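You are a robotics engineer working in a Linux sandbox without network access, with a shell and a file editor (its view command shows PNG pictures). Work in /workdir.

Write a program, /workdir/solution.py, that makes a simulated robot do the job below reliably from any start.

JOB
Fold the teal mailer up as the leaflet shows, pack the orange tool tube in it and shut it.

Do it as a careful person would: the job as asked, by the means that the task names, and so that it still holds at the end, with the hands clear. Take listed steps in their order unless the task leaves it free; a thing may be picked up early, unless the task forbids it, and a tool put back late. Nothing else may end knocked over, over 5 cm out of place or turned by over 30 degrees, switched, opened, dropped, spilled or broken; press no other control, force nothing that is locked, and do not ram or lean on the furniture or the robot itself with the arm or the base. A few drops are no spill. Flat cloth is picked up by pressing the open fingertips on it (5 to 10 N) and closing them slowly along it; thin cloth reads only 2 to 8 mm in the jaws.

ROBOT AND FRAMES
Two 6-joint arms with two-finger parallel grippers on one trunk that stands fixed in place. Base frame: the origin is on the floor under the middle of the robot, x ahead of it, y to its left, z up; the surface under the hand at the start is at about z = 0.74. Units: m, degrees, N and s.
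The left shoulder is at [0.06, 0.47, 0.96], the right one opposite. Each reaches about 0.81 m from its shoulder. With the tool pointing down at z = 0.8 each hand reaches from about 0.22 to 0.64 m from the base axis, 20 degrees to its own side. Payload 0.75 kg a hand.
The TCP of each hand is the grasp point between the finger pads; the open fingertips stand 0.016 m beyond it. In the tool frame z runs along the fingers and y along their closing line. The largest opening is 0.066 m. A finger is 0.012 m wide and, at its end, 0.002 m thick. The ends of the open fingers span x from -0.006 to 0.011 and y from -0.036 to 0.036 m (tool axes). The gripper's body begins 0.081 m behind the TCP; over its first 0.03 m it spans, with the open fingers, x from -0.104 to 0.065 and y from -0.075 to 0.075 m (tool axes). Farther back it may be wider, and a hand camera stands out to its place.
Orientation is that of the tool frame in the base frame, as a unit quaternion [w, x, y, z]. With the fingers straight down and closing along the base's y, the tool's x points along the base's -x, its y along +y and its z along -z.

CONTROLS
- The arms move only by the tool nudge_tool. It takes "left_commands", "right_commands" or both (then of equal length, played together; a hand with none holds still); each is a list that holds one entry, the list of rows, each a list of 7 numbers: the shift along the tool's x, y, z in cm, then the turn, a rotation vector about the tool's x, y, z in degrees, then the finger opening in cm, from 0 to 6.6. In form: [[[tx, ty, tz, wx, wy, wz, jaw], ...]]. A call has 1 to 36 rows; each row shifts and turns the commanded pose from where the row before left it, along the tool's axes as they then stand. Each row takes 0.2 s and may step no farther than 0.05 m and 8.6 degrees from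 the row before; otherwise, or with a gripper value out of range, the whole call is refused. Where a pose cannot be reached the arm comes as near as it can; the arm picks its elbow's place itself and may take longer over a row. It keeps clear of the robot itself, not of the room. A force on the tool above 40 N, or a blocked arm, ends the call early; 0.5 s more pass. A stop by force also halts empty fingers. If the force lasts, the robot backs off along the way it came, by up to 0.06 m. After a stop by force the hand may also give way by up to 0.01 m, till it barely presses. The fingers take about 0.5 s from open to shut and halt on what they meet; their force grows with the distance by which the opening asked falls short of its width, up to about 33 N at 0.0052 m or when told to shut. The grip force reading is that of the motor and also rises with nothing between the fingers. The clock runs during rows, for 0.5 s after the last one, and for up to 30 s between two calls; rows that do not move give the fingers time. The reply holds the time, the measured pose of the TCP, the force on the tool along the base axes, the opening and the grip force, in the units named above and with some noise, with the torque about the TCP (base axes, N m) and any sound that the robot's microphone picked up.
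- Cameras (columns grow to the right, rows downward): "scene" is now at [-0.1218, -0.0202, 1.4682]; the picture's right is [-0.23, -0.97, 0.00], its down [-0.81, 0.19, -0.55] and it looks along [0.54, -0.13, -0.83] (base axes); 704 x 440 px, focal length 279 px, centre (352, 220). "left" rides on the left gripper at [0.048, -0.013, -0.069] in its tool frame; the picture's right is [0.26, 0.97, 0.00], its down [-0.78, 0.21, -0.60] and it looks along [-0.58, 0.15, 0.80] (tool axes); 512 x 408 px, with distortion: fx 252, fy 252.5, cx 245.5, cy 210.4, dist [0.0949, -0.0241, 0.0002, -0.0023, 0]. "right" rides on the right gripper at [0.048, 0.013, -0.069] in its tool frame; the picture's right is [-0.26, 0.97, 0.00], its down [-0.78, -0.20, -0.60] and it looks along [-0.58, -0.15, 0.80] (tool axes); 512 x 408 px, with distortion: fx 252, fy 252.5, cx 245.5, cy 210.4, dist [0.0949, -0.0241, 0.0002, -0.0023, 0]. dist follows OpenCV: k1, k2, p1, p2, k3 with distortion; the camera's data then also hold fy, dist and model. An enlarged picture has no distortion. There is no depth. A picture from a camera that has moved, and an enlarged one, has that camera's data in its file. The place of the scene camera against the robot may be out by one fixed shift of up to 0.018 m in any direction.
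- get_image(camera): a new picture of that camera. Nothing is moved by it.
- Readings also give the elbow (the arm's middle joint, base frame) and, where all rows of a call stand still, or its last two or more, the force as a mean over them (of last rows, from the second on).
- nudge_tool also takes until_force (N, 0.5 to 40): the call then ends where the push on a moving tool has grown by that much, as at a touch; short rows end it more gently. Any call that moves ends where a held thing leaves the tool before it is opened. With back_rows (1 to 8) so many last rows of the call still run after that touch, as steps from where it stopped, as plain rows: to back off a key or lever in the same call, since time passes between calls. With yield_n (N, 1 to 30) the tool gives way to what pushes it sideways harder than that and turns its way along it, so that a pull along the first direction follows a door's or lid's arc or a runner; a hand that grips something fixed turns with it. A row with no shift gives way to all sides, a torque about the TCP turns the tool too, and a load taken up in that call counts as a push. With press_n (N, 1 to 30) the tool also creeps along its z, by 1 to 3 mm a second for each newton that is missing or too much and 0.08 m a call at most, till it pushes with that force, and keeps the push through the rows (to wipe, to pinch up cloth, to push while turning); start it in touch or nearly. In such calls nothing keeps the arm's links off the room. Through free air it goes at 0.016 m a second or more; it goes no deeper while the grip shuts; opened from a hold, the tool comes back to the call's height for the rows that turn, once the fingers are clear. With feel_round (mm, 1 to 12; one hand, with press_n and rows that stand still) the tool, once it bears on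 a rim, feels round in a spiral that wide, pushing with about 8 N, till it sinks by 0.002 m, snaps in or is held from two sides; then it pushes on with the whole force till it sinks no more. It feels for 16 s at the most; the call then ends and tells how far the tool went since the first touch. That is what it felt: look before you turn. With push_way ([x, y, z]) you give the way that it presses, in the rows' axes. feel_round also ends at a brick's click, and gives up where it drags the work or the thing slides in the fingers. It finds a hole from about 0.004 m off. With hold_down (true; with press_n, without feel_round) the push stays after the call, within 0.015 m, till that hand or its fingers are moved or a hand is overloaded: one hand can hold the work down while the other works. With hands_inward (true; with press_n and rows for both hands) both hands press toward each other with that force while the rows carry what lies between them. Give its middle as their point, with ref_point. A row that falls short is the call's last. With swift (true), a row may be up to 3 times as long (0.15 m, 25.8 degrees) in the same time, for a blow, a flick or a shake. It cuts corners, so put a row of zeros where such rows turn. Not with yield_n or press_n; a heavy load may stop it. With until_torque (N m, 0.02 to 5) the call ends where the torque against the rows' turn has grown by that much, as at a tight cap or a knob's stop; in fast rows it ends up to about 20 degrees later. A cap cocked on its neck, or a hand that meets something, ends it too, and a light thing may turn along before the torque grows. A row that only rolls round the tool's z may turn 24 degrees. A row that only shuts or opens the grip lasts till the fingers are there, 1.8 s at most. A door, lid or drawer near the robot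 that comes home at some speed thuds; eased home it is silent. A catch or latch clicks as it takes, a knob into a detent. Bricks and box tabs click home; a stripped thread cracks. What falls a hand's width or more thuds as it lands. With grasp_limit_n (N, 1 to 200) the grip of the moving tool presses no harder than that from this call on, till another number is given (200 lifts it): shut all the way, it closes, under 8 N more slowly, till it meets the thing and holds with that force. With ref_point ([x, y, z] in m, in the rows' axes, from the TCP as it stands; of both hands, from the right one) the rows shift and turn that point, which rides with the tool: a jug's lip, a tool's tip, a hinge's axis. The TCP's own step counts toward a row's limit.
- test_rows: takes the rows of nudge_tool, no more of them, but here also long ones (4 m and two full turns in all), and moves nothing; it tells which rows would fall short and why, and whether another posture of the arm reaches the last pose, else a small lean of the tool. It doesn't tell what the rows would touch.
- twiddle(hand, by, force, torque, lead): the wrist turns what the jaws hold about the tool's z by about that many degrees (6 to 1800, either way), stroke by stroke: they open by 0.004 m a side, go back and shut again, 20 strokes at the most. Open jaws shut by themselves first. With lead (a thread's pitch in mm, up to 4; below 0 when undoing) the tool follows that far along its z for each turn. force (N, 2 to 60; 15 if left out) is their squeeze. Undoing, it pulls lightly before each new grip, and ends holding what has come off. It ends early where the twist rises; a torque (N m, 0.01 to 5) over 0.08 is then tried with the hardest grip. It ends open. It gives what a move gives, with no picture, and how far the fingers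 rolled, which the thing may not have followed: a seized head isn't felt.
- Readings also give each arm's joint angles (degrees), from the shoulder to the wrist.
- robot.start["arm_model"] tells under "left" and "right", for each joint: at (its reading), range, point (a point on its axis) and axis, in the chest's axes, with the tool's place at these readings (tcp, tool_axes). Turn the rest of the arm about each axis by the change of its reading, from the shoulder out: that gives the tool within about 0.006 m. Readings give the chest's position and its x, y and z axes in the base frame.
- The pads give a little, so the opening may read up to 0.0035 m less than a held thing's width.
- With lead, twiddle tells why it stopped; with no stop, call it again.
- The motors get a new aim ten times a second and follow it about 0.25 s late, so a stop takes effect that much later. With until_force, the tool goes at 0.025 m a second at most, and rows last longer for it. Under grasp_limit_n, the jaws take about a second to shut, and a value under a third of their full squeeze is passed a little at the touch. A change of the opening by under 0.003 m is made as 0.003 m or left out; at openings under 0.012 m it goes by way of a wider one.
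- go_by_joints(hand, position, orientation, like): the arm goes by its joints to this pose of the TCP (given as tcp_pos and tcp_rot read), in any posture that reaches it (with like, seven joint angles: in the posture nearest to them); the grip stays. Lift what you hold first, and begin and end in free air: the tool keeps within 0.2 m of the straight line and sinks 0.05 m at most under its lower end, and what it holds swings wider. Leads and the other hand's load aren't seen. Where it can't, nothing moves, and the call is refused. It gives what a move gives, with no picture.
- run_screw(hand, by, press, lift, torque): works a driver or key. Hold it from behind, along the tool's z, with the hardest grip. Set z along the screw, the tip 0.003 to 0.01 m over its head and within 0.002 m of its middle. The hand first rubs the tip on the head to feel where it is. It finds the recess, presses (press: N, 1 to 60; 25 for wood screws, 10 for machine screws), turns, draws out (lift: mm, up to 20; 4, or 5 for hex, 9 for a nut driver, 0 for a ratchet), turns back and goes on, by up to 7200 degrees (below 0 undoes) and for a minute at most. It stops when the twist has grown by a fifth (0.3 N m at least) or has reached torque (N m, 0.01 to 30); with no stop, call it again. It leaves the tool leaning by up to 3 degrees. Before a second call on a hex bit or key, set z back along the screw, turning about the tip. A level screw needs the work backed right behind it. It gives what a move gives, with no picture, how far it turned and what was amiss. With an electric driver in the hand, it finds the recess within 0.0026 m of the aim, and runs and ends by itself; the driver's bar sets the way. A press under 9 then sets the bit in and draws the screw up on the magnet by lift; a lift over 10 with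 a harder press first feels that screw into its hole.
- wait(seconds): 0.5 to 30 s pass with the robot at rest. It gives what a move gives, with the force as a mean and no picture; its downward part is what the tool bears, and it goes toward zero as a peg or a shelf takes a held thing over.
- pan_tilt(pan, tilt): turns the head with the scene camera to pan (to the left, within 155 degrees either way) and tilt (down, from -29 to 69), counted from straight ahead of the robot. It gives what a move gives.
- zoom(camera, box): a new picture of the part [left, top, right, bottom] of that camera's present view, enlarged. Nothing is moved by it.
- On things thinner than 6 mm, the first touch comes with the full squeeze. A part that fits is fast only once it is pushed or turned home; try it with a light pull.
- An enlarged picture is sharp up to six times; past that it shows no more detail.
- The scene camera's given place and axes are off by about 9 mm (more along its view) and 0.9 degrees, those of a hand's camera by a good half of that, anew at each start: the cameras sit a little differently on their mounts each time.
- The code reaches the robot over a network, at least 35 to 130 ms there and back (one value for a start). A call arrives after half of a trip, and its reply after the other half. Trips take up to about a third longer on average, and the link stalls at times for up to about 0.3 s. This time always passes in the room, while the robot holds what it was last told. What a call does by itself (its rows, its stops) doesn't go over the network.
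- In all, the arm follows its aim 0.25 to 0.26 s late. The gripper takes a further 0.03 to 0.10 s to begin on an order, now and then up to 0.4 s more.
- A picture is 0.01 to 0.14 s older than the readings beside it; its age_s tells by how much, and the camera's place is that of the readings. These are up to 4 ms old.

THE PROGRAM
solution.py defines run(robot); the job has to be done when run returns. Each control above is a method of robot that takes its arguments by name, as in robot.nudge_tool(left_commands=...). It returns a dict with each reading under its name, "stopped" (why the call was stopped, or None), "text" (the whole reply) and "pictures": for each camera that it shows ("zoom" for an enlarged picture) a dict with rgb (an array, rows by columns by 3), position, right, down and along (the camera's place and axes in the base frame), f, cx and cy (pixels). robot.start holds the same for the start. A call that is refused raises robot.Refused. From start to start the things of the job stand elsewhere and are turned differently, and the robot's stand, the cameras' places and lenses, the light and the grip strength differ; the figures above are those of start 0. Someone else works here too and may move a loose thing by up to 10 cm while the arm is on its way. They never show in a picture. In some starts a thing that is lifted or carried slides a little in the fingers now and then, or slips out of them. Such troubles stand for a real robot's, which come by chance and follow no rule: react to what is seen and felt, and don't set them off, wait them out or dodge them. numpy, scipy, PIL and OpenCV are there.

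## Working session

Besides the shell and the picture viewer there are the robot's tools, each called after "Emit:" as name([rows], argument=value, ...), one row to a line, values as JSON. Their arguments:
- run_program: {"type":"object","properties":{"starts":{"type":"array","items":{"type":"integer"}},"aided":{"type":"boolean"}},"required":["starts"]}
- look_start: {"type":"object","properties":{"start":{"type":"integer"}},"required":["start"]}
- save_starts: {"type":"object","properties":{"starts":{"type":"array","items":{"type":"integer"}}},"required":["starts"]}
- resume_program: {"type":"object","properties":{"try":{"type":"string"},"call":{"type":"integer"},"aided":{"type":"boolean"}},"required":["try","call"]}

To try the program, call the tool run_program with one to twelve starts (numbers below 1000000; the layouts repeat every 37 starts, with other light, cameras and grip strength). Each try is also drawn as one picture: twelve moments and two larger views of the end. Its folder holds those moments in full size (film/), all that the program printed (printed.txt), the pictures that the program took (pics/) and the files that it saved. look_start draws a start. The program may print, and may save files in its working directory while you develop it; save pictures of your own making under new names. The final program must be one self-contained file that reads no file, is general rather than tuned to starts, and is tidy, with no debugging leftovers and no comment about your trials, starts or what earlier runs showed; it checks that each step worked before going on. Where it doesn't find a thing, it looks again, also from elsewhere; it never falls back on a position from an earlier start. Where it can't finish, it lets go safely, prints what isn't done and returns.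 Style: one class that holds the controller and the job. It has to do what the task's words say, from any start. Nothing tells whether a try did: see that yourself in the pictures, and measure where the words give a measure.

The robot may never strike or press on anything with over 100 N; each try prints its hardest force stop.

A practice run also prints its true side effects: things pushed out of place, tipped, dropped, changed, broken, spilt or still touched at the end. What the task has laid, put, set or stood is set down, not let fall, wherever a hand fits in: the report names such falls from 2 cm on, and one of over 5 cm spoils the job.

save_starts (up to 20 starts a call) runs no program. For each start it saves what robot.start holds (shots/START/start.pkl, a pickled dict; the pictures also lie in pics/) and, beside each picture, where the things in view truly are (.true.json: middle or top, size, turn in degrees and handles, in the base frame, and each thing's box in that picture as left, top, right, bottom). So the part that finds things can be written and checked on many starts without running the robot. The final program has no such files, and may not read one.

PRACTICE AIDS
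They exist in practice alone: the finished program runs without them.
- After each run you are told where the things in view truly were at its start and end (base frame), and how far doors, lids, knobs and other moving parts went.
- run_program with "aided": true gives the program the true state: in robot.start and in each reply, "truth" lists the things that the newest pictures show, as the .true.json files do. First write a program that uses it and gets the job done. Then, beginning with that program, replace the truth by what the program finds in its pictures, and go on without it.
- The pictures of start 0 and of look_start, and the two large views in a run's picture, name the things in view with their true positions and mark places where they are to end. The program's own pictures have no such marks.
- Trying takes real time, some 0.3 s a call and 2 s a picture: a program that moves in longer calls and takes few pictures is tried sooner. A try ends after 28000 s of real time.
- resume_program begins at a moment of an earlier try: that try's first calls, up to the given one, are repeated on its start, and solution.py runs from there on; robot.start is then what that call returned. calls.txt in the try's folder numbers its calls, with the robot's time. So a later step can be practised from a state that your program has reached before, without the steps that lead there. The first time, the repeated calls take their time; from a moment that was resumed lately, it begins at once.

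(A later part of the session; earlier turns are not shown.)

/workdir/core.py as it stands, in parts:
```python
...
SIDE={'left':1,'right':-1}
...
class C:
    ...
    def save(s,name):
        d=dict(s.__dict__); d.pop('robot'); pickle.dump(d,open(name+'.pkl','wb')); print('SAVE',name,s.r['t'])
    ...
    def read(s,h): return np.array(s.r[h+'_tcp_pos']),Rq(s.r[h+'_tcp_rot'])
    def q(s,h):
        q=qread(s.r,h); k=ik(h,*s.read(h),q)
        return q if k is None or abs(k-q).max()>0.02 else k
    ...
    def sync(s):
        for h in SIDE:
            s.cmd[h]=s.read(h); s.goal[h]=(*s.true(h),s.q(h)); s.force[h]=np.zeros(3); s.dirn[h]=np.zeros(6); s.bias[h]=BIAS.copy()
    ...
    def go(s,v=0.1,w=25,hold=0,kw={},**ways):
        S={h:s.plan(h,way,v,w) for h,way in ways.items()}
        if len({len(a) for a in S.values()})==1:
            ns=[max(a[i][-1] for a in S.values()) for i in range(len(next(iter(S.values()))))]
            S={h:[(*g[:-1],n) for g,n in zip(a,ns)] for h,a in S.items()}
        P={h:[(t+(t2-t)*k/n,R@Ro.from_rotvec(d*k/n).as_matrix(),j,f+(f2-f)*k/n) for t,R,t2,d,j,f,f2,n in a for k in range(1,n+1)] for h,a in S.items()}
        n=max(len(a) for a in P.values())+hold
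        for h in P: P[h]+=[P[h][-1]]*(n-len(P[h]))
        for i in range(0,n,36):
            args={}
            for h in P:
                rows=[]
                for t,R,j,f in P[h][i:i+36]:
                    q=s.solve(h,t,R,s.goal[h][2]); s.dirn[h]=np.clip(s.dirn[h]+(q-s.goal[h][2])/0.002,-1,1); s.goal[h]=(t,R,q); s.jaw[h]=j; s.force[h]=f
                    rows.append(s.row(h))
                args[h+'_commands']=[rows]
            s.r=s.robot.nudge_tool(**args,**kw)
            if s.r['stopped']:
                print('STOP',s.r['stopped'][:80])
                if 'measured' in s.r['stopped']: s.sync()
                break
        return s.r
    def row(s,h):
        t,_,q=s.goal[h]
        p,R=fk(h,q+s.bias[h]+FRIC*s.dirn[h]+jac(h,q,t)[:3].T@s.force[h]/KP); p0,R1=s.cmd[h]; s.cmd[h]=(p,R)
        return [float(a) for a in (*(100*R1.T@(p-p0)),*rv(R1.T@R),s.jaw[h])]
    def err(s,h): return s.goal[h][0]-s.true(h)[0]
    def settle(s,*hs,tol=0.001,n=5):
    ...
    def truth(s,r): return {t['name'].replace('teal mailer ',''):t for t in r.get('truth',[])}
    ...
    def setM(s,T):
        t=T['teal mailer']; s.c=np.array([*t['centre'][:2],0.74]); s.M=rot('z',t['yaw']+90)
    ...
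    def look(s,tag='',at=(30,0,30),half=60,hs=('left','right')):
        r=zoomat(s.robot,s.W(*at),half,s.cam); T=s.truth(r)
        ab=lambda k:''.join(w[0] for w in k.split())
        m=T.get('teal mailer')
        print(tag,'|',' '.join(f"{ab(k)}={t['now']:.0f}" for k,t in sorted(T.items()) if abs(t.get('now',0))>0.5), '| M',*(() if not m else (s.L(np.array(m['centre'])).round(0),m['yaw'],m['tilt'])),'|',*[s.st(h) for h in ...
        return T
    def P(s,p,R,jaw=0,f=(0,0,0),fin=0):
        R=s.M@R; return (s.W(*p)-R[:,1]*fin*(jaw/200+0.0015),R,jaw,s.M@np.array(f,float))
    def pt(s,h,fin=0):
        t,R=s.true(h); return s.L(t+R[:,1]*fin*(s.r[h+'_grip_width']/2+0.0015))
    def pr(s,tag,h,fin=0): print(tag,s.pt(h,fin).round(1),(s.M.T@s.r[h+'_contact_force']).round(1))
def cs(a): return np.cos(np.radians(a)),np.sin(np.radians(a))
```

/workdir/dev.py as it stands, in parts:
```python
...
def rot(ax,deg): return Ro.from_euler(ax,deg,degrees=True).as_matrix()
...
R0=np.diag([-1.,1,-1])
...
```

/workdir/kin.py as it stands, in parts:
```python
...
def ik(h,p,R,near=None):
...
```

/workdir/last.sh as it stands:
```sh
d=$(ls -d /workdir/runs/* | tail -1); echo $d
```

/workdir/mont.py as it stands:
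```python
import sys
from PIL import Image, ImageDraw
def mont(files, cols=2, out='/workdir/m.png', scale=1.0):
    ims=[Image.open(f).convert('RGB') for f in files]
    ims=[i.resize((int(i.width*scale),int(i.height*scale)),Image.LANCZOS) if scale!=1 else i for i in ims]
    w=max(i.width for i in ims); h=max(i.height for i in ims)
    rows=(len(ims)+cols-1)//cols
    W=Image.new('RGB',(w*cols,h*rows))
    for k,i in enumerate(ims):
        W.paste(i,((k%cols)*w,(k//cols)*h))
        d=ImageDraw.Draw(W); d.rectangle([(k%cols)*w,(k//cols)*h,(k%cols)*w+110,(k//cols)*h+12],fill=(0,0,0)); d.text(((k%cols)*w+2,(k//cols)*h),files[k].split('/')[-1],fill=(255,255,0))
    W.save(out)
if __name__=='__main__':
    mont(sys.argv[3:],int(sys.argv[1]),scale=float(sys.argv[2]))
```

View /workdir/m.png

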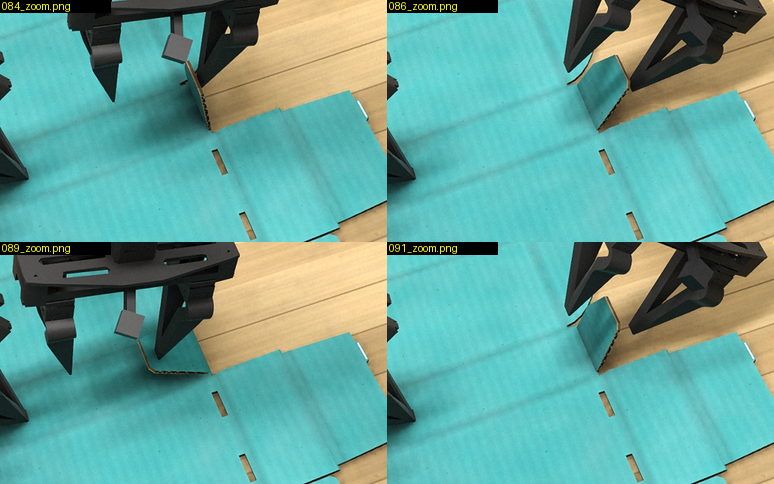

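```bash
cd /workdir
cat >> core.py <<'E'
def T(az,tilt,xa):
    c,s=cs(az); return Ro.from_rotvec(np.radians(tilt)*np.array([-s,c,0])).as_matrix()@rot('z',xa-180)@R0
E
cat > solution.py <<'E'
import sys; sys.path.insert(0,'/workdir')
from core import *
def run(robot):
    c=C(robot); c.setM(c.truth(robot.start)); P=c.P
    c.off['left']=np.radians([-0.1,0,-0.1,1.1,0,0.77]); c.off['right']=np.radians([0,-0.8,1.7,1.5,-3,5.67]); c.sync()
    RL=T(110,35,110); U=170
    F=lambda v,z,th,f=(0,0,0),j=6.6: P((U,v,z),T(-90,th,180),j,f,-1)
    E=-127; H=-82.5; L=44.5
    c.go(left=[P((U,30,150),RL)],right=[F(E-20,100,25)])
    c.go(left=[P((U,30,12),RL)],right=[F(E-8,12,25)],hold=1)
    c.go(v=0.03,hold=2,left=[P((U,30,2),RL),P((U,30,2),RL,0,(0,0,-12))],right=[F(E-5,2,25),F(E-4,-1,25,(0,0,-3))])
    at=dict(at=(90,-30,40),half=50)
    def A(a,r,th,f=0,j=6.6):
        co,si=cs(a); return F(H-r*co-1.5*si,1.5+r*si-1.5*co,th,(0,f*co,-f*si),j)
    c.go(v=0.02,hold=1,right=[F(E+1.5,-1,25,(0,4,-1)),F(E+1.5,-1,25,(0,9,0)),F(E+1.5,-1,25,(0,9,0)),A(5,L-1.5,25,8),A(10,L-1.5,25,7),A(20,L-1.5,25,6),A(35,L-1.5,25,4),A(45,L-1.5,25,3),A(55,L-1.5,25,2)]); c.look('55',**at)
    c.go(v=0.05,hold=1,right=[A(45,L+12,35),A(10,L+10,45,j=3)]); c.look('rel',**at)
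    # grip
    g=np.array([U-109.7,H-25*cs(45)[0],25*cs(45)[1]]); RG=rot('x',45)@rot('y',15)@R0
    def G(a,ph,j=0):
        Q=rot('y',-ph); return P(np.array([56.5+53.2*cs(a)[0],0,1.5+53.2*cs(a)[1]])+Q@g,Q@RG,j)
    c.go(v=0.04,hold=2,right=[G(0,0,3)]); c.go(hold=3,right=[G(0,0)]); c.look('grip',**at); print(c.r['right_grip_width'])
    RL=T(100,30,90)
    c.go(left=[P((U,30,3),T(110,35,110)),P((U,30,30),T(110,35,110)),P((-30,20,30),RL),P((-30,20,10),RL)]); c.go(v=0.03,left=[P((-30,20,2),RL),P((-30,20,2),RL,0,(0,0,-15))])
    c.save('a')
    ph=lambda a: np.interp(a,[0,30,150],[0,25,60])
    for a0,a in((0,30),(30,60),(60,90),(90,120),(120,150)):
        c.go(v=0.05,hold=1,right=[G(b,ph(b)) for b in np.arange(a0+10,a+1,10)]); c.look(f'{a} {ph(a)-a}',**at)
        if c.r['stopped']: break
    c.r=robot.wait(seconds=20)
    c.go(v=0.05,hold=1,right=[G(b,np.interp(b,[90,150],[36,60])) for b in np.arange(140,89,-10)]); c.look('90',**at)
    c.go(hold=3,right=[G(90,36,3)]); t,R,_=c.goal['right']; c.go(right=[(t-0.06*R[:,2],)]); c.look('rel',**at)
E
```

```text
(no output)
```

Emit:
run_program(starts=[18], aided=true)

```text
start 18: the program ran to its end; ended at 61 s after 28 calls; force stops 0; side effects: mailer is still touched; picture: runs/016_start18/film.png
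truly, at the start (base frame, m): teal mailer middle [0.322, -0.048, 0.741], turned -89.0 degrees; orange tool tube middle [0.538, 0.152, 0.753], turned -7.0 degrees; teal mailer inside top [0.326, -0.048, 0.743], turned -89.0 degrees; teal mailer right back ear middle [0.406, -0.161, 0.741], turned to 0.0 degrees (shut 90.0, open 0.0); teal mailer right wall top middle [0.325, -0.198, 0.741], turned to 0.0 degrees (shut 90.0, open 0.0); teal mailer right outer wall middle [0.325, -0.168, 0.741], turned to -0.0 degrees (shut 90.0, open 0.0); teal mailer right inner wall middle [0.326, -0.228, 0.741], turned to 0.0 degrees (shut 90.0, open 0.0); teal mailer left wall top middle [0.319, 0.101, 0.741], turned to 0.0 degrees (shut 90.0, open 0.0); teal mailer left inner wall middle [0.319, 0.131, 0.741], turned to 0.0 degrees (shut 90.0, open 0.0); teal mailer left outer wall middle [0.32, 0.072, 0.741], turned to -0.0 degrees (shut 90.0, open 0.0); teal mailer right lid wing middle [0.49, -0.146, 0.741], turned to 0.0 degrees (shut 90.0, open 0.0); teal mailer right front ear middle [0.243, -0.165, 0.741], turned to -0.0 degrees (shut 90.0, open 0.0); teal mailer left back ear middle [0.402, 0.068, 0.741], turned to 0.0 degrees (shut 90.0, open 0.0); teal mailer back wall middle [0.406, -0.047, 0.741], turned to -0.0 degrees (shut 90.0, open 0.0); teal mailer left front ear middle [0.238, 0.065, 0.741], turned to -0.0 degrees (shut 90.0, open 0.0); teal mailer lid middle [0.487, -0.045, 0.741], turned to -0.0 degrees (shut 90.0, open 0.0)
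truly, at the end (base frame, m): teal mailer middle [0.323, -0.05, 0.741], turned -89.0 degrees; orange tool tube middle [0.538, 0.152, 0.753], turned -7.0 degrees; teal mailer inside top [0.327, -0.05, 0.743], turned -89.0 degrees; teal mailer front wall middle [0.241, -0.052, 0.741], turned to 0.0 degrees (shut 90.0, open 0.0); teal mailer left front ear middle [0.239, 0.062, 0.742], turned to 0.0 degrees (shut 90.0, open 0.0); teal mailer left outer wall middle [0.321, 0.07, 0.742], turned to 0.0 degrees (shut 90.0, open 0.0); teal mailer back wall middle [0.407, -0.048, 0.742], turned to -0.0 degrees (shut 90.0, open 0.0); teal mailer left wall top middle [0.32, 0.099, 0.742], turned to -0.0 degrees (shut 90.0, open 0.0); teal mailer right front ear middle [0.244, -0.167, 0.742], turned to 0.0 degrees (shut 90.0, open 0.0); teal mailer left back ear middle [0.402, 0.066, 0.742], turned to 0.1 degrees (shut 90.0, open 0.0); teal mailer right outer wall middle [0.326, -0.17, 0.742], turned to 0.0 degrees (shut 90.0, open 0.0); teal mailer left inner wall middle [0.319, 0.129, 0.742], turned to -0.0 degrees (shut 90.0, open 0.0); teal mailer right back ear middle [0.408, -0.163, 0.742], turned to 0.0 degrees (shut 90.0, open 0.0); teal mailer right wall top middle [0.327, -0.2, 0.742], turned to -0.0 degrees (shut 90.0, open 0.0); teal mailer right inner wall middle [0.327, -0.23, 0.742], turned to -0.0 degrees (shut 90.0, open 0.0); teal mailer right lid wing middle [0.491, -0.148, 0.742], turned to 0.0 degrees (shut 90.0, open 0.0)
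truly, parts that move: teal mailer right back ear turns from 90 (shut) to 0 (open) degrees: 0 at the start, 0 to 0 on the way, 0 at the end; teal mailer right wall top turns from 90 (shut) to 0 (open) degrees: 0 at the start, 0 to 0 on the way, -0 at the end; teal mailer right outer wall turns from 90 (shut) to 0 (open) degrees: -0 at the start, -0 to -0 on the way, 0 at the end; teal mailer right inner wall turns from 90 (shut) to 0 (open) degrees: 0 at the start, 0 to 0 on the way, -0 at the end; teal mailer left wall top turns from 90 (shut) to 0 (open) degrees: 0 at the start, 0 to 0 on the way, -0 at the end; teal mailer left inner wall turns from 90 (shut) to 0 (open) degrees: 0 at the start, 0 to 0 on the way, -0 at the end; teal mailer left outer wall turns from 90 (shut) to 0 (open) degrees: -0 at the start, -0 to -0 on the way, 0 at the end; teal mailer right lid wing turns from 90 (shut) to 0 (open) degrees: 0 at the start, 0 to 0 on the way, 0 at the end
55 |  | M [ 2. -1.  2.] -89.0 0 | l:[173.   31.6   5.8] F[-6.   7.2 21.3] r:[165.5 -77.6  40.5] F[ 0.2 -0.  -3.3]
rel |  | M [ 2. -1.  2.] -89.0 0 | l:[173.1  31.5   5.8] F[-6.2  8.2 19.6] r:[ 170.3 -123.8   21.7] F[1.2 0.6 2. ]
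grip |  | M [ 2. -1.  2.] -89.0 0 | l:[173.1  31.5   5.8] F[-6.5  7.9 20.6] r:[170.2 -99.9  18.8] F[-0.8 -0.5  1.1]
0.0
SAVE a 23.3
30 -5.0 |  | M [ 1. -2.  1.] -89.0 0 | l:[-29.2  19.5   4.9] F[-2.1  4.4 21.5] r:[147.5 -99.8  65.2] F[ 4.2  0.8 -2.3]
60 -26.25 |  | M [ 1. -2.  1.] -89.0 0 | l:[-29.2  19.5   4.9] F[-2.7  4.8 21.4] r:[ 121.7 -101.7   92.9] F[ 4.2  1.3 -1.9]
90 -47.5 |  | M [ 1. -2.  1.] -89.0 0 | l:[-29.2  19.4   4.9] F[-1.4  5.4 22.2] r:[  87.9 -100.2  106.7] F[ 4.   1.8 -2.7]
120 -68.75 |  | M [ 1. -2.  1.] -89.0 0 | l:[-29.2  19.4   4.9] F[-1.9  3.  20.9] r:[ 52.6 -99.9 107.4] F[ 3.2  1.8 -2.1]
150 -90.0 |  | M [ 1. -2.  1.] -89.0 0 | l:[-29.1  19.4   4.9] F[-1.2  4.2 22.2] r:[  25.4 -101.2   88.6] F[1.4 0.7 2.8]
90 |  | M [ 1. -2.  1.] -89.0 0 | l:[-29.   19.1   4.9] F[-0.5  3.7 21.1] r:[  95.6 -101.1  104.2] F[-3.8 -0.7  1.3]
rel |  | M [ 1. -2.  1.] -89.0 0 | l:[-29.   19.1   4.9] F[-1.6  4.5 21.1] r:[  85.  -139.3  144.4] F[ 4.2  1.3 -1.3]
```

```bash
cd /workdir && d=$(sh last.sh); ls $d; head -12 $d/calls.txt; python mont.py 2 0.6 $(ls $d/pics/*zoom.png | head -2) $d/film/0[23]*
```

```text
a.pkl
calls.txt
film
film.png
pics
printed.txt
solution.py
1 3.8 s nudge_tool
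2 6.0 s nudge_tool
3 7.7 s nudge_tool
4 11.7 s nudge_tool
5 11.8 s zoom
6 14.2 s nudge_tool
7 14.2 s zoom
8 16.0 s nudge_tool
9 17.6 s nudge_tool
10 17.7 s zoom
11 21.5 s nudge_tool
12 23.3 s nudge_tool
```

View /workdir/m.png

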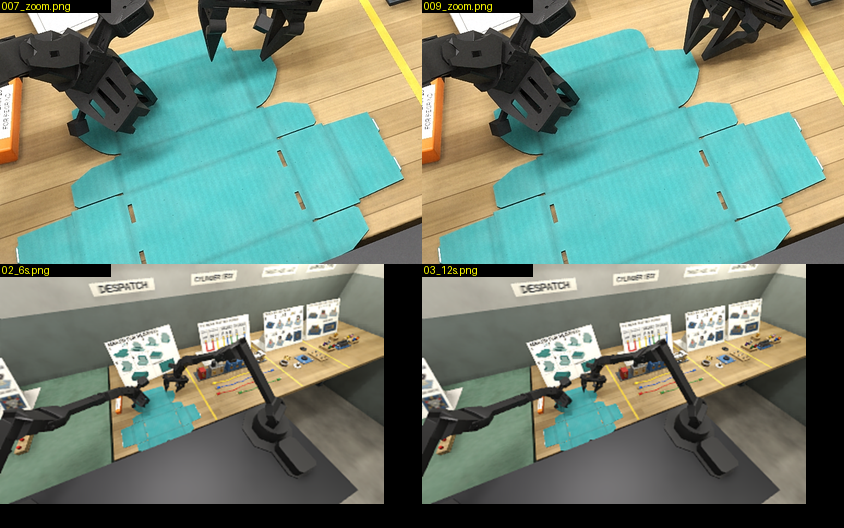

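```bash
cd /workdir && python - <<'E'
s=open('core.py').read()
s=s.replace("""                if 'measured' in s.r['stopped']: s.sync()
                break
""","""                if 'measured' in s.r['stopped']: s.sync()
                break
            tx=s.r['text'].split('\\n')[0]
            if 'short' in tx or 'near' in tx or 'clear' in tx: print('TEXT',tx[:300])
        for h in P:
            if np.linalg.norm(s.err(h))>0.006: print('OFF',h,(1000*s.M.T@s.err(h)).round(1),s.r['text'][:200])
""")
s=s.replace("def cs(a)","""    def lift(s,h,hinge,out,L,tilt,amax,xa=None,tries=3):
        o=np.array([*cs(out),0]); up=np.array([0,0,1.]); H=np.array([*hinge,0.]); xa=out-90 if h=='right' else out+90; R=T(out,tilt,xa); fin=np.sign(R[:,1]@o)
        F=lambda r,z,fi=0,fz=0: s.P(H+o*r+up*z,R,6.6,-o*fi+up*fz,fin)
        def rz(): p=s.pt(h,fin); return np.array([(p-H)@o,p[2]])
        for k in range(tries):
            s.go(hold=1,**{h:[F(L+8,10)]}); s.go(v=0.03,hold=2,**{h:[F(L+6,2),F(L+5,-2,0,-3)]}); r0,z0=rz()
            s.go(v=0.02,hold=2,**{h:[F(L-1.5,z0-0.8,4,-1),F(L-1.5,z0-0.8,9,0)]}); r1,z1=rz()
            A=lambda a,f: F((r1-1.5)*cs(a)[0]+1.5*cs(a)[1],z0+1.5+(r1-1.5)*cs(a)[1]-1.5*cs(a)[0],f*cs(a)[0],-f*cs(a)[1])
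            s.go(v=0.02,hold=1,**{h:[A(4,8),A(9,8)]}); r2,z2=rz()
            print('lift',np.round([r0-L,z0,r1-L,z1,r2-L,z2],1))
            if np.hypot(r2,z2-z0)>r1-2.5: break
        s.go(v=0.03,hold=1,**{h:[A(a,np.interp(a,[10,55],[7,2])) for a in np.linspace(18,amax,5)]})
def cs(a)""")
open('core.py','w').write(s)
s=open('solution.py').read()
a=s.index("    RL=T(110"); b=s.index("    c.go(v=0.05,hold=1,right=[A(45")
s=s[:a]+'''    RL=T(110,35,180); U=170
    F=lambda v,z,th,f=(0,0,0),j=6.6: P((U,v,z),T(-90,th,180),j,f,-1)
    E=-127; H=-82.5; L=44.5
    c.go(left=[P((U,30,150),RL)],right=[F(E-20,100,25)]); print(c.r['text'])
    c.go(left=[P((U,30,12),RL)],right=[F(E-8,12,25)],hold=1)
    c.go(v=0.03,hold=2,left=[P((U,30,2),RL),P((U,30,2),RL,0,(0,0,-12))])
    at=dict(at=(90,-30,40),half=50)
    def A(a,r,th,f=0,j=6.6):
        co,si=cs(a); return F(H-r*co-1.5*si,1.5+r*si-1.5*co,th,(0,f*co,-f*si),j)
    c.lift('right',(U,H),-90,L,25,55); c.look('55',**at)
'''+s[b:].replace("T(110,35,110)","T(110,35,180)").replace("print(c.r['right_grip_width'])","print(c.r['right_grip_width'])\n    if c.r['right_grip_width']<0.0002: return")
open('solution.py','w').write(s)
E
```

```text
(no output)
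```

Emit:
run_program(starts=[18], aided=true)

```text
start 18: the program ran to its end; ended at 21 s after 14 calls; force stops 0; side effects: mailer lid is still touched; picture: runs/017_start18/film.png
truly, at the start (base frame, m): teal mailer middle [0.322, -0.048, 0.741], turned -89.0 degrees; orange tool tube middle [0.538, 0.152, 0.753], turned -7.0 degrees; teal mailer inside top [0.326, -0.048, 0.743], turned -89.0 degrees; teal mailer right back ear middle [0.406, -0.161, 0.741], turned to 0.0 degrees (shut 90.0, open 0.0); teal mailer right wall top middle [0.325, -0.198, 0.741], turned to 0.0 degrees (shut 90.0, open 0.0); teal mailer right outer wall middle [0.325, -0.168, 0.741], turned to -0.0 degrees (shut 90.0, open 0.0); teal mailer right inner wall middle [0.326, -0.228, 0.741], turned to 0.0 degrees (shut 90.0, open 0.0); teal mailer left wall top middle [0.319, 0.101, 0.741], turned to 0.0 degrees (shut 90.0, open 0.0); teal mailer left inner wall middle [0.319, 0.131, 0.741], turned to 0.0 degrees (shut 90.0, open 0.0); teal mailer left outer wall middle [0.32, 0.072, 0.741], turned to -0.0 degrees (shut 90.0, open 0.0); teal mailer right lid wing middle [0.49, -0.146, 0.741], turned to 0.0 degrees (shut 90.0, open 0.0); teal mailer right front ear middle [0.243, -0.165, 0.741], turned to -0.0 degrees (shut 90.0, open 0.0); teal mailer left back ear middle [0.402, 0.068, 0.741], turned to 0.0 degrees (shut 90.0, open 0.0); teal mailer back wall middle [0.406, -0.047, 0.741], turned to -0.0 degrees (shut 90.0, open 0.0); teal mailer left front ear middle [0.238, 0.065, 0.741], turned to -0.0 degrees (shut 90.0, open 0.0); teal mailer lid middle [0.487, -0.045, 0.741], turned to -0.0 degrees (shut 90.0, open 0.0)
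truly, at the end (base frame, m): teal mailer middle [0.324, -0.049, 0.742], turned -89.0 degrees; orange tool tube middle [0.538, 0.152, 0.753], turned -7.0 degrees; teal mailer inside top [0.328, -0.049, 0.743], turned -89.0 degrees; teal mailer right lid wing middle [0.491, -0.147, 0.741], turned to 0.0 degrees (shut 90.0, open 0.0); teal mailer lid middle [0.488, -0.046, 0.741], turned to 0.0 degrees (shut 90.0, open 0.0); teal mailer left lid wing middle [0.487, 0.055, 0.742], turned to 0.2 degrees (shut 90.0, open 0.0); teal mailer tuck flap middle [0.566, -0.044, 0.741], turned to 0.1 degrees (shut 90.0, open 0.0); teal mailer back wall middle [0.407, -0.047, 0.741], turned to -0.0 degrees (shut 90.0, open 0.0); teal mailer right back ear middle [0.407, -0.162, 0.742], turned to 0.0 degrees (shut 90.0, open 0.0); teal mailer left back ear middle [0.403, 0.067, 0.742], turned to 0.1 degrees (shut 90.0, open 0.0); teal mailer right outer wall middle [0.326, -0.169, 0.742], turned to -0.0 degrees (shut 90.0, open 0.0); teal mailer right wall top middle [0.326, -0.199, 0.742], turned to -0.0 degrees (shut 90.0, open 0.0); teal mailer right inner wall middle [0.327, -0.228, 0.742], turned to -0.0 degrees (shut 90.0, open 0.0); teal mailer left outer wall middle [0.321, 0.071, 0.742], turned to 0.0 degrees (shut 90.0, open 0.0); teal mailer left wall top middle [0.321, 0.101, 0.742], turned to -0.0 degrees (shut 90.0, open 0.0); teal mailer left inner wall middle [0.32, 0.13, 0.742], turned to -0.0 degrees (shut 90.0, open 0.0)
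truly, parts that move: teal mailer right back ear turns from 90 (shut) to 0 (open) degrees: 0 at the start, 0 to 0 on the way, 0 at the end; teal mailer right wall top turns from 90 (shut) to 0 (open) degrees: 0 at the start, 0 to 0 on the way, -0 at the end; teal mailer right outer wall turns from 90 (shut) to 0 (open) degrees: -0 at the start, -0 to -0 on the way, -0 at the end; teal mailer right inner wall turns from 90 (shut) to 0 (open) degrees: 0 at the start, 0 to 0 on the way, -0 at the end; teal mailer left wall top turns from 90 (shut) to 0 (open) degrees: 0 at the start, 0 to 0 on the way, -0 at the end; teal mailer left inner wall turns from 90 (shut) to 0 (open) degrees: 0 at the start, 0 to 0 on the way, -0 at the end; teal mailer left outer wall turns from 90 (shut) to 0 (open) degrees: -0 at the start, -0 to -0 on the way, 0 at the end; teal mailer right lid wing turns from 90 (shut) to 0 (open) degrees: 0 at the start, 0 to 2.1 on the way, 0 at the end
t: 3.2
left_tcp_pos: [0.4913, -0.0076, 0.9039]
left_tcp_rot: [0.094, -0.024, 0.953, -0.286]
left_contact_force: [-5.2, 6.0, -0.2]
left_wrist_torque: [0.11, 0.05, -0.03]
left_grip_width: 0.0
left_grip_force: 22.8
left_joint angles: [43.3, 42.9, 0.0, 60.9, 21.2, 46.2, 35.4]
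left_elbow: [0.2411, 0.2999, 1.1389]
right_tcp_pos: [0.4937, -0.1723, 0.8672]
right_tcp_rot: [-0.009, -0.068, 0.977, 0.203]
right_contact_force: [-4.7, -2.2, 1.1]
right_wrist_torque: [-0.07, 0.06, 0.07]
right_grip_width: 0.0659
right_grip_force: 0.1
right_joint angles: [26.3, 34.7, 0.0, 79.3, 25.5, 60.2, 6.7]
right_elbow: [0.257, -0.3731, 1.1729]
left joints allow a turn about the tool's z of: [210.0, -140.0]
right joints allow a turn about the tool's z of: [160.0, -180.0]
chest position: [0.0, -0.0, 0.96]
chest axes: [[1.0, 0.0, 0.0], [0.0, 1.0, 0.0], [0.0, 0.0, 1.0]]
head pan, tilt: [-23.0, 45.9]
lift [ 6.2 -0.4 -1.  -0.  -0.9  1. ]
OFF right [ 4.9 -0.5  8.4] t: 15.4
left_tcp_pos: [0.4938, -0.0059, 0.7587]
left_tcp_rot: [0.096, -0.024, 0.953, -0.285]
left_contact_force: [-7.6, 7.4, 19.9]
left_wrist_torque: [-0.1, 0.16, -0.09]
left_grip_width: 0.0
left_grip
55 |  | M [ 1. -1.  2.] -89.0 0 | l:[171.3  30.7   4.4] F[-7.5  7.5 19.9] r:[165.1 -76.1  40.8] F[-0.4  0.1 -2.9]
rel |  | M [ 1. -1.  2.] -89.0 0 | l:[171.4  30.6   4.4] F[-6.6  7.9 19. ] r:[ 168.1 -124.6   20.5] F[1.1 0.8 1.9]
grip |  | M [ 2. -1.  2.] -89.0 0 | l:[171.5  30.5   4.4] F[-6.8  7.7 19.9] r:[168.9 -99.4  18.2] F[-3.7 -1.4  1.4]
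0.0
```

```bash
cd /workdir && cat > solution.py <<'E'
import sys; sys.path.insert(0,'/workdir')
from core import *
def run(robot):
    c=C(robot); c.c=np.array([0.322,-0.048,0.74]); c.M=rot('z',1); P=c.P
    c.off['right']=np.radians([0,-0.8,1.7,1.5,-3,5.67]); c.sync()
    log=[]
    def step(h,w,tag):
        c.go(v=0.03,hold=1,**{h:w}); q=c.q(h); qc=ik(h,*c.cmd[h],q)
        log.append((h,q,qc,c.goal[h][2],c.dirn[h].copy(),c.r))
        print(tag,'err',(1000*c.err(h)).round(1),'cmd-q',np.degrees(qc-q).round(2)[:5],'dirn',c.dirn[h].round(1)[:5],np.degrees(q[1:3]).round(2))
    h='right'
    for U in(170,):
        F=lambda v,z: P((U,v,z+30),T(-90,25,180),6.6,fin=-1)
        c.go(right=[F(-140,60)])
        for v,z in((-135,10),(-132,-2),(-125,-1),(-125,3),(-125,7),(-124,14),(-120,22),(-114,30),(-107,37),(-100,40),(-90,43),(-80,43),(-70,41),(-60,36),(-70,41),(-80,43),(-80,60),(-80,80),(-80,70),(-80,50)):
            step(h,[F(v,z)],f'{v} {z}')
    pickle.dump(log,open('log.pkl','wb'))
E
```

```text
(no output)
```

Emit:
run_program(starts=[18], aided=true)

```text
start 18: the program ran to its end; ended at 29 s after 21 calls; force stops 0; side effects: none; picture: runs/018_start18/film.png
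truly, at the start (base frame, m): teal mailer middle [0.322, -0.048, 0.741], turned -89.0 degrees; orange tool tube middle [0.538, 0.152, 0.753], turned -7.0 degrees; teal mailer inside top [0.326, -0.048, 0.743], turned -89.0 degrees; teal mailer right back ear middle [0.406, -0.161, 0.741], turned to 0.0 degrees (shut 90.0, open 0.0); teal mailer right wall top middle [0.325, -0.198, 0.741], turned to 0.0 degrees (shut 90.0, open 0.0); teal mailer right outer wall middle [0.325, -0.168, 0.741], turned to -0.0 degrees (shut 90.0, open 0.0); teal mailer right inner wall middle [0.326, -0.228, 0.741], turned to 0.0 degrees (shut 90.0, open 0.0); teal mailer left wall top middle [0.319, 0.101, 0.741], turned to 0.0 degrees (shut 90.0, open 0.0); teal mailer left inner wall middle [0.319, 0.131, 0.741], turned to 0.0 degrees (shut 90.0, open 0.0); teal mailer left outer wall middle [0.32, 0.072, 0.741], turned to -0.0 degrees (shut 90.0, open 0.0); teal mailer right lid wing middle [0.49, -0.146, 0.741], turned to 0.0 degrees (shut 90.0, open 0.0); teal mailer right front ear middle [0.243, -0.165, 0.741], turned to -0.0 degrees (shut 90.0, open 0.0); teal mailer left back ear middle [0.402, 0.068, 0.741], turned to 0.0 degrees (shut 90.0, open 0.0); teal mailer back wall middle [0.406, -0.047, 0.741], turned to -0.0 degrees (shut 90.0, open 0.0); teal mailer left front ear middle [0.238, 0.065, 0.741], turned to -0.0 degrees (shut 90.0, open 0.0); teal mailer lid middle [0.487, -0.045, 0.741], turned to -0.0 degrees (shut 90.0, open 0.0)
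truly, at the end (base frame, m): teal mailer middle [0.322, -0.048, 0.741], turned -89.0 degrees; orange tool tube middle [0.538, 0.152, 0.753], turned -7.0 degrees; teal mailer inside top [0.326, -0.048, 0.743], turned -89.0 degrees; teal mailer right lid wing middle [0.49, -0.146, 0.741], turned to 0.0 degrees (shut 90.0, open 0.0); teal mailer lid middle [0.487, -0.045, 0.741], turned to -0.0 degrees (shut 90.0, open 0.0); teal mailer tuck flap middle [0.565, -0.044, 0.741], turned to -0.0 degrees (shut 90.0, open 0.0); teal mailer right back ear middle [0.406, -0.161, 0.741], turned to 0.0 degrees (shut 90.0, open 0.0); teal mailer back wall middle [0.406, -0.047, 0.741], turned to -0.0 degrees (shut 90.0, open 0.0); teal mailer left lid wing middle [0.486, 0.056, 0.741], turned to 0.0 degrees (shut 90.0, open 0.0); teal mailer right outer wall middle [0.325, -0.168, 0.741], turned to -0.0 degrees (shut 90.0, open 0.0); teal mailer right wall top middle [0.325, -0.198, 0.741], turned to 0.0 degrees (shut 90.0, open 0.0); teal mailer left back ear middle [0.402, 0.068, 0.741], turned to 0.0 degrees (shut 90.0, open 0.0); teal mailer right inner wall middle [0.326, -0.228, 0.741], turned to 0.0 degrees (shut 90.0, open 0.0); teal mailer left outer wall middle [0.32, 0.072, 0.741], turned to -0.0 degrees (shut 90.0, open 0.0); leaflet middle [0.78, -0.086, 0.873], turned -78.0 degrees; teal mailer right front ear middle [0.243, -0.165, 0.741], turned to -0.0 degrees (shut 90.0, open 0.0)
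truly, parts that move: teal mailer right back ear turns from 90 (shut) to 0 (open) degrees: 0 at the start, 0 to 0 on the way, 0 at the end; teal mailer right wall top turns from 90 (shut) to 0 (open) degrees: 0 at the start, 0 to 0 on the way, 0 at the end; teal mailer right outer wall turns from 90 (shut) to 0 (open) degrees: -0 at the start, -0 to -0 on the way, -0 at the end; teal mailer right inner wall turns from 90 (shut) to 0 (open) degrees: 0 at the start, 0 to 0 on the way, 0 at the end; teal mailer left wall top turns from 90 (shut) to 0 (open) degrees: 0 at the start, 0 to 0 on the way, 0 at the end; teal mailer left inner wall turns from 90 (shut) to 0 (open) degrees: 0 at the start, 0 to 0 on the way, 0 at the end; teal mailer left outer wall turns from 90 (shut) to 0 (open) degrees: -0 at the start, -0 to -0 on the way, -0 at the end; teal mailer right lid wing turns from 90 (shut) to 0 (open) degrees: 0 at the start, 0 to 0 on the way, 0 at the end
eft_grip_fo
-114 30 err [1.9 1.9 6.7] cmd-q [ 0.41 -1.85 -0.37 -0.55 -0.08] dirn [ 1. -1. -1. -1.  1.] [41.99 75.5 ]
OFF right [0.9 1.9 6.1] t: 14.6
left_tcp_pos: [0.3373, 0.1085, 1.0507]
left_tcp_rot: [-0.004, 0.0, 1.0, 0.006]
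left_contact_force: [-0.4, -0.9, 0.3]
left_wrist_torque: [0.0, 0.02, -0.02]
left_grip_width: 0.0659
left_grip_for
-107 37 err [0.9 1.9 6.1] cmd-q [ 0.47 -1.86 -0.23 -0.59 -0.12] dirn [ 1. -1. -1. -1.  1.] [41.97 73.91]
-100 40 err [1.5 1.6 3.9] cmd-q [ 0.32  0.23 -0.45 -0.29 -0.04] dirn [ 1.  1. -1. -1.  1.] [41.97 72.76]
-90 43 err [0.3 0.6 0.5] cmd-q [ 0.34  0.47 -0.28 -0.44 -0.06] dirn [ 1.  1. -1. -1.  1.] [42.44 70.62]
-80 43 err [0.7 0.8 0.5] cmd-q [ 0.32  0.62 -0.58 -0.52  0.16] dirn [ 1.  1. -1. -1.  1.] [43.33 68.95]
-70 41 err [1.  1.3 1.6] cmd-q [ 0.36  0.53 -0.61 -0.54  0.1 ] dirn [ 1.  1. -1. -1.  1.] [44.68 67.  ]
-60 36 err [0.7 2.  1.3] cmd-q [ 0.46  0.58 -0.66 -0.61  0.05] dirn [ 1.  1. -1. -1.  1.] [46.2  65.06]
OFF right [2.1 0.8 7.5] t: 21.7
left_tcp_pos: [0.3373, 0.1084, 1.0507]
left_tcp_rot: [-0.004, 0.0, 1.0, 0.006]
left_contact_force: [-0.8, 0.6, 0.8]
left_wrist_torque: [0.0, 0.0, 0.02]
left_grip_width: 0.0659
left_grip_force:
-70 41 err [2.  0.9 7.5] cmd-q [-0.11 -2.1   0.86 -0.12 -0.46] dirn [-1.  -1.   1.   1.   0.9] [45.61 66.28]
OFF right [2.9 1.4 8.6] t: 22.9
left_tcp_pos: [0.3373, 0.1084, 1.0507]
left_tcp_rot: [-0.004, 0.0, 1.0, 0.006]
left_contact_force: [-0.3, 0.7, 0.5]
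left_wrist_torque: [-0.02, 0.02, 0.01]
left_grip_width: 0.0659
left_grip_for
-80 43 err [2.8 1.5 8.6] cmd-q [-0.14 -2.09  0.64  0.   -0.62] dirn [-1. -1.  1.  1. -1.] [44.34 68.49]
OFF right [1.5 1.6 8.8] t: 24.3
left_tcp_pos: [0.3373, 0.1084, 1.0507]
left_tcp_rot: [-0.004, 0.0, 1.0, 0.006]
left_contact_force: [-0.8, 0.4, 0.3]
left_wrist_torque: [0.02, -0.05, 0.0]
left_grip_width: 0.0659
left_grip_forc
-80 60 err [1.4 1.6 8.8] cmd-q [-0.07 -1.95 -0.47 -0.31  0.25] dirn [-1. -1. -1. -1.  1.] [42.82 67.95]
OFF right [1.6 1.8 7.5] t: 25.9
left_tcp_pos: [0.3374, 0.1084, 1.0507]
left_tcp_rot: [-0.004, 0.0, 1.0, 0.006]
left_contact_force: [0.0, -0.1, 0.0]
left_wrist_torque: [-0.02, 0.03, 0.0]
left_grip_width: 0.0659
left_grip_forc
-80 80 err [1.6 1.9 7.5] cmd-q [ 0.   -1.81 -0.49 -0.44  0.01] dirn [-1. -1. -1. -1.  1.] [41.21 66.63]
-80 70 err [1.4 2.1 0.4] cmd-q [-0.    0.6   0.35 -0.02 -0.65] dirn [-1.  1.  1.  1. -1.] [41.21 67.25]
-80 50 err [-0.6  1.3  1. ] cmd-q [ 0.01  0.17  1.07  0.18 -0.86] dirn [-1.  1.  1.  1. -1.] [43.19 67.72]
```

```bash
cd /workdir && sed -i "s/,s.r\['text'\]\[:200\])/)/" core.py && cat > solution.py <<'E'
import sys; sys.path.insert(0,'/workdir')
from core import *
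def run(robot):
    c=C(robot); c.c=np.array([0.0,0,0.74]); c.M=np.eye(3); P=c.P
    rng=np.random.default_rng(1); log=[]
    c.go(left=[P((300,300,300),R0)],right=[P((300,-300,300),R0)])
    for k in range(9):
        x=[280,380,480][k%3]; y=[220,150,110][k//3]; tl=[10,30,45][(k+k//3)%3]; z=[150,200,170][k%3]
        for i in range(14):
            d=rng.normal(0,14,3); t=tl+rng.normal(0,3); xa=180+rng.normal(0,4)
            w={h:[P((x+d[0],s*(y+d[1]),z+d[2]),T(s*100,t,xa))] for h,s in SIDE.items()}
            q0={h:c.q(h) for h in SIDE}
            c.go(v=0.1 if i%2 else 0.04,hold=1,**w)
            for h in SIDE:
                q=c.q(h); log.append((h,q0[h],q,ik(h,*c.cmd[h],q),c.goal[h][2],c.dirn[h].copy(),i))
    pickle.dump(log,open('log.pkl','wb'))
E
```

```text
(no output)
```

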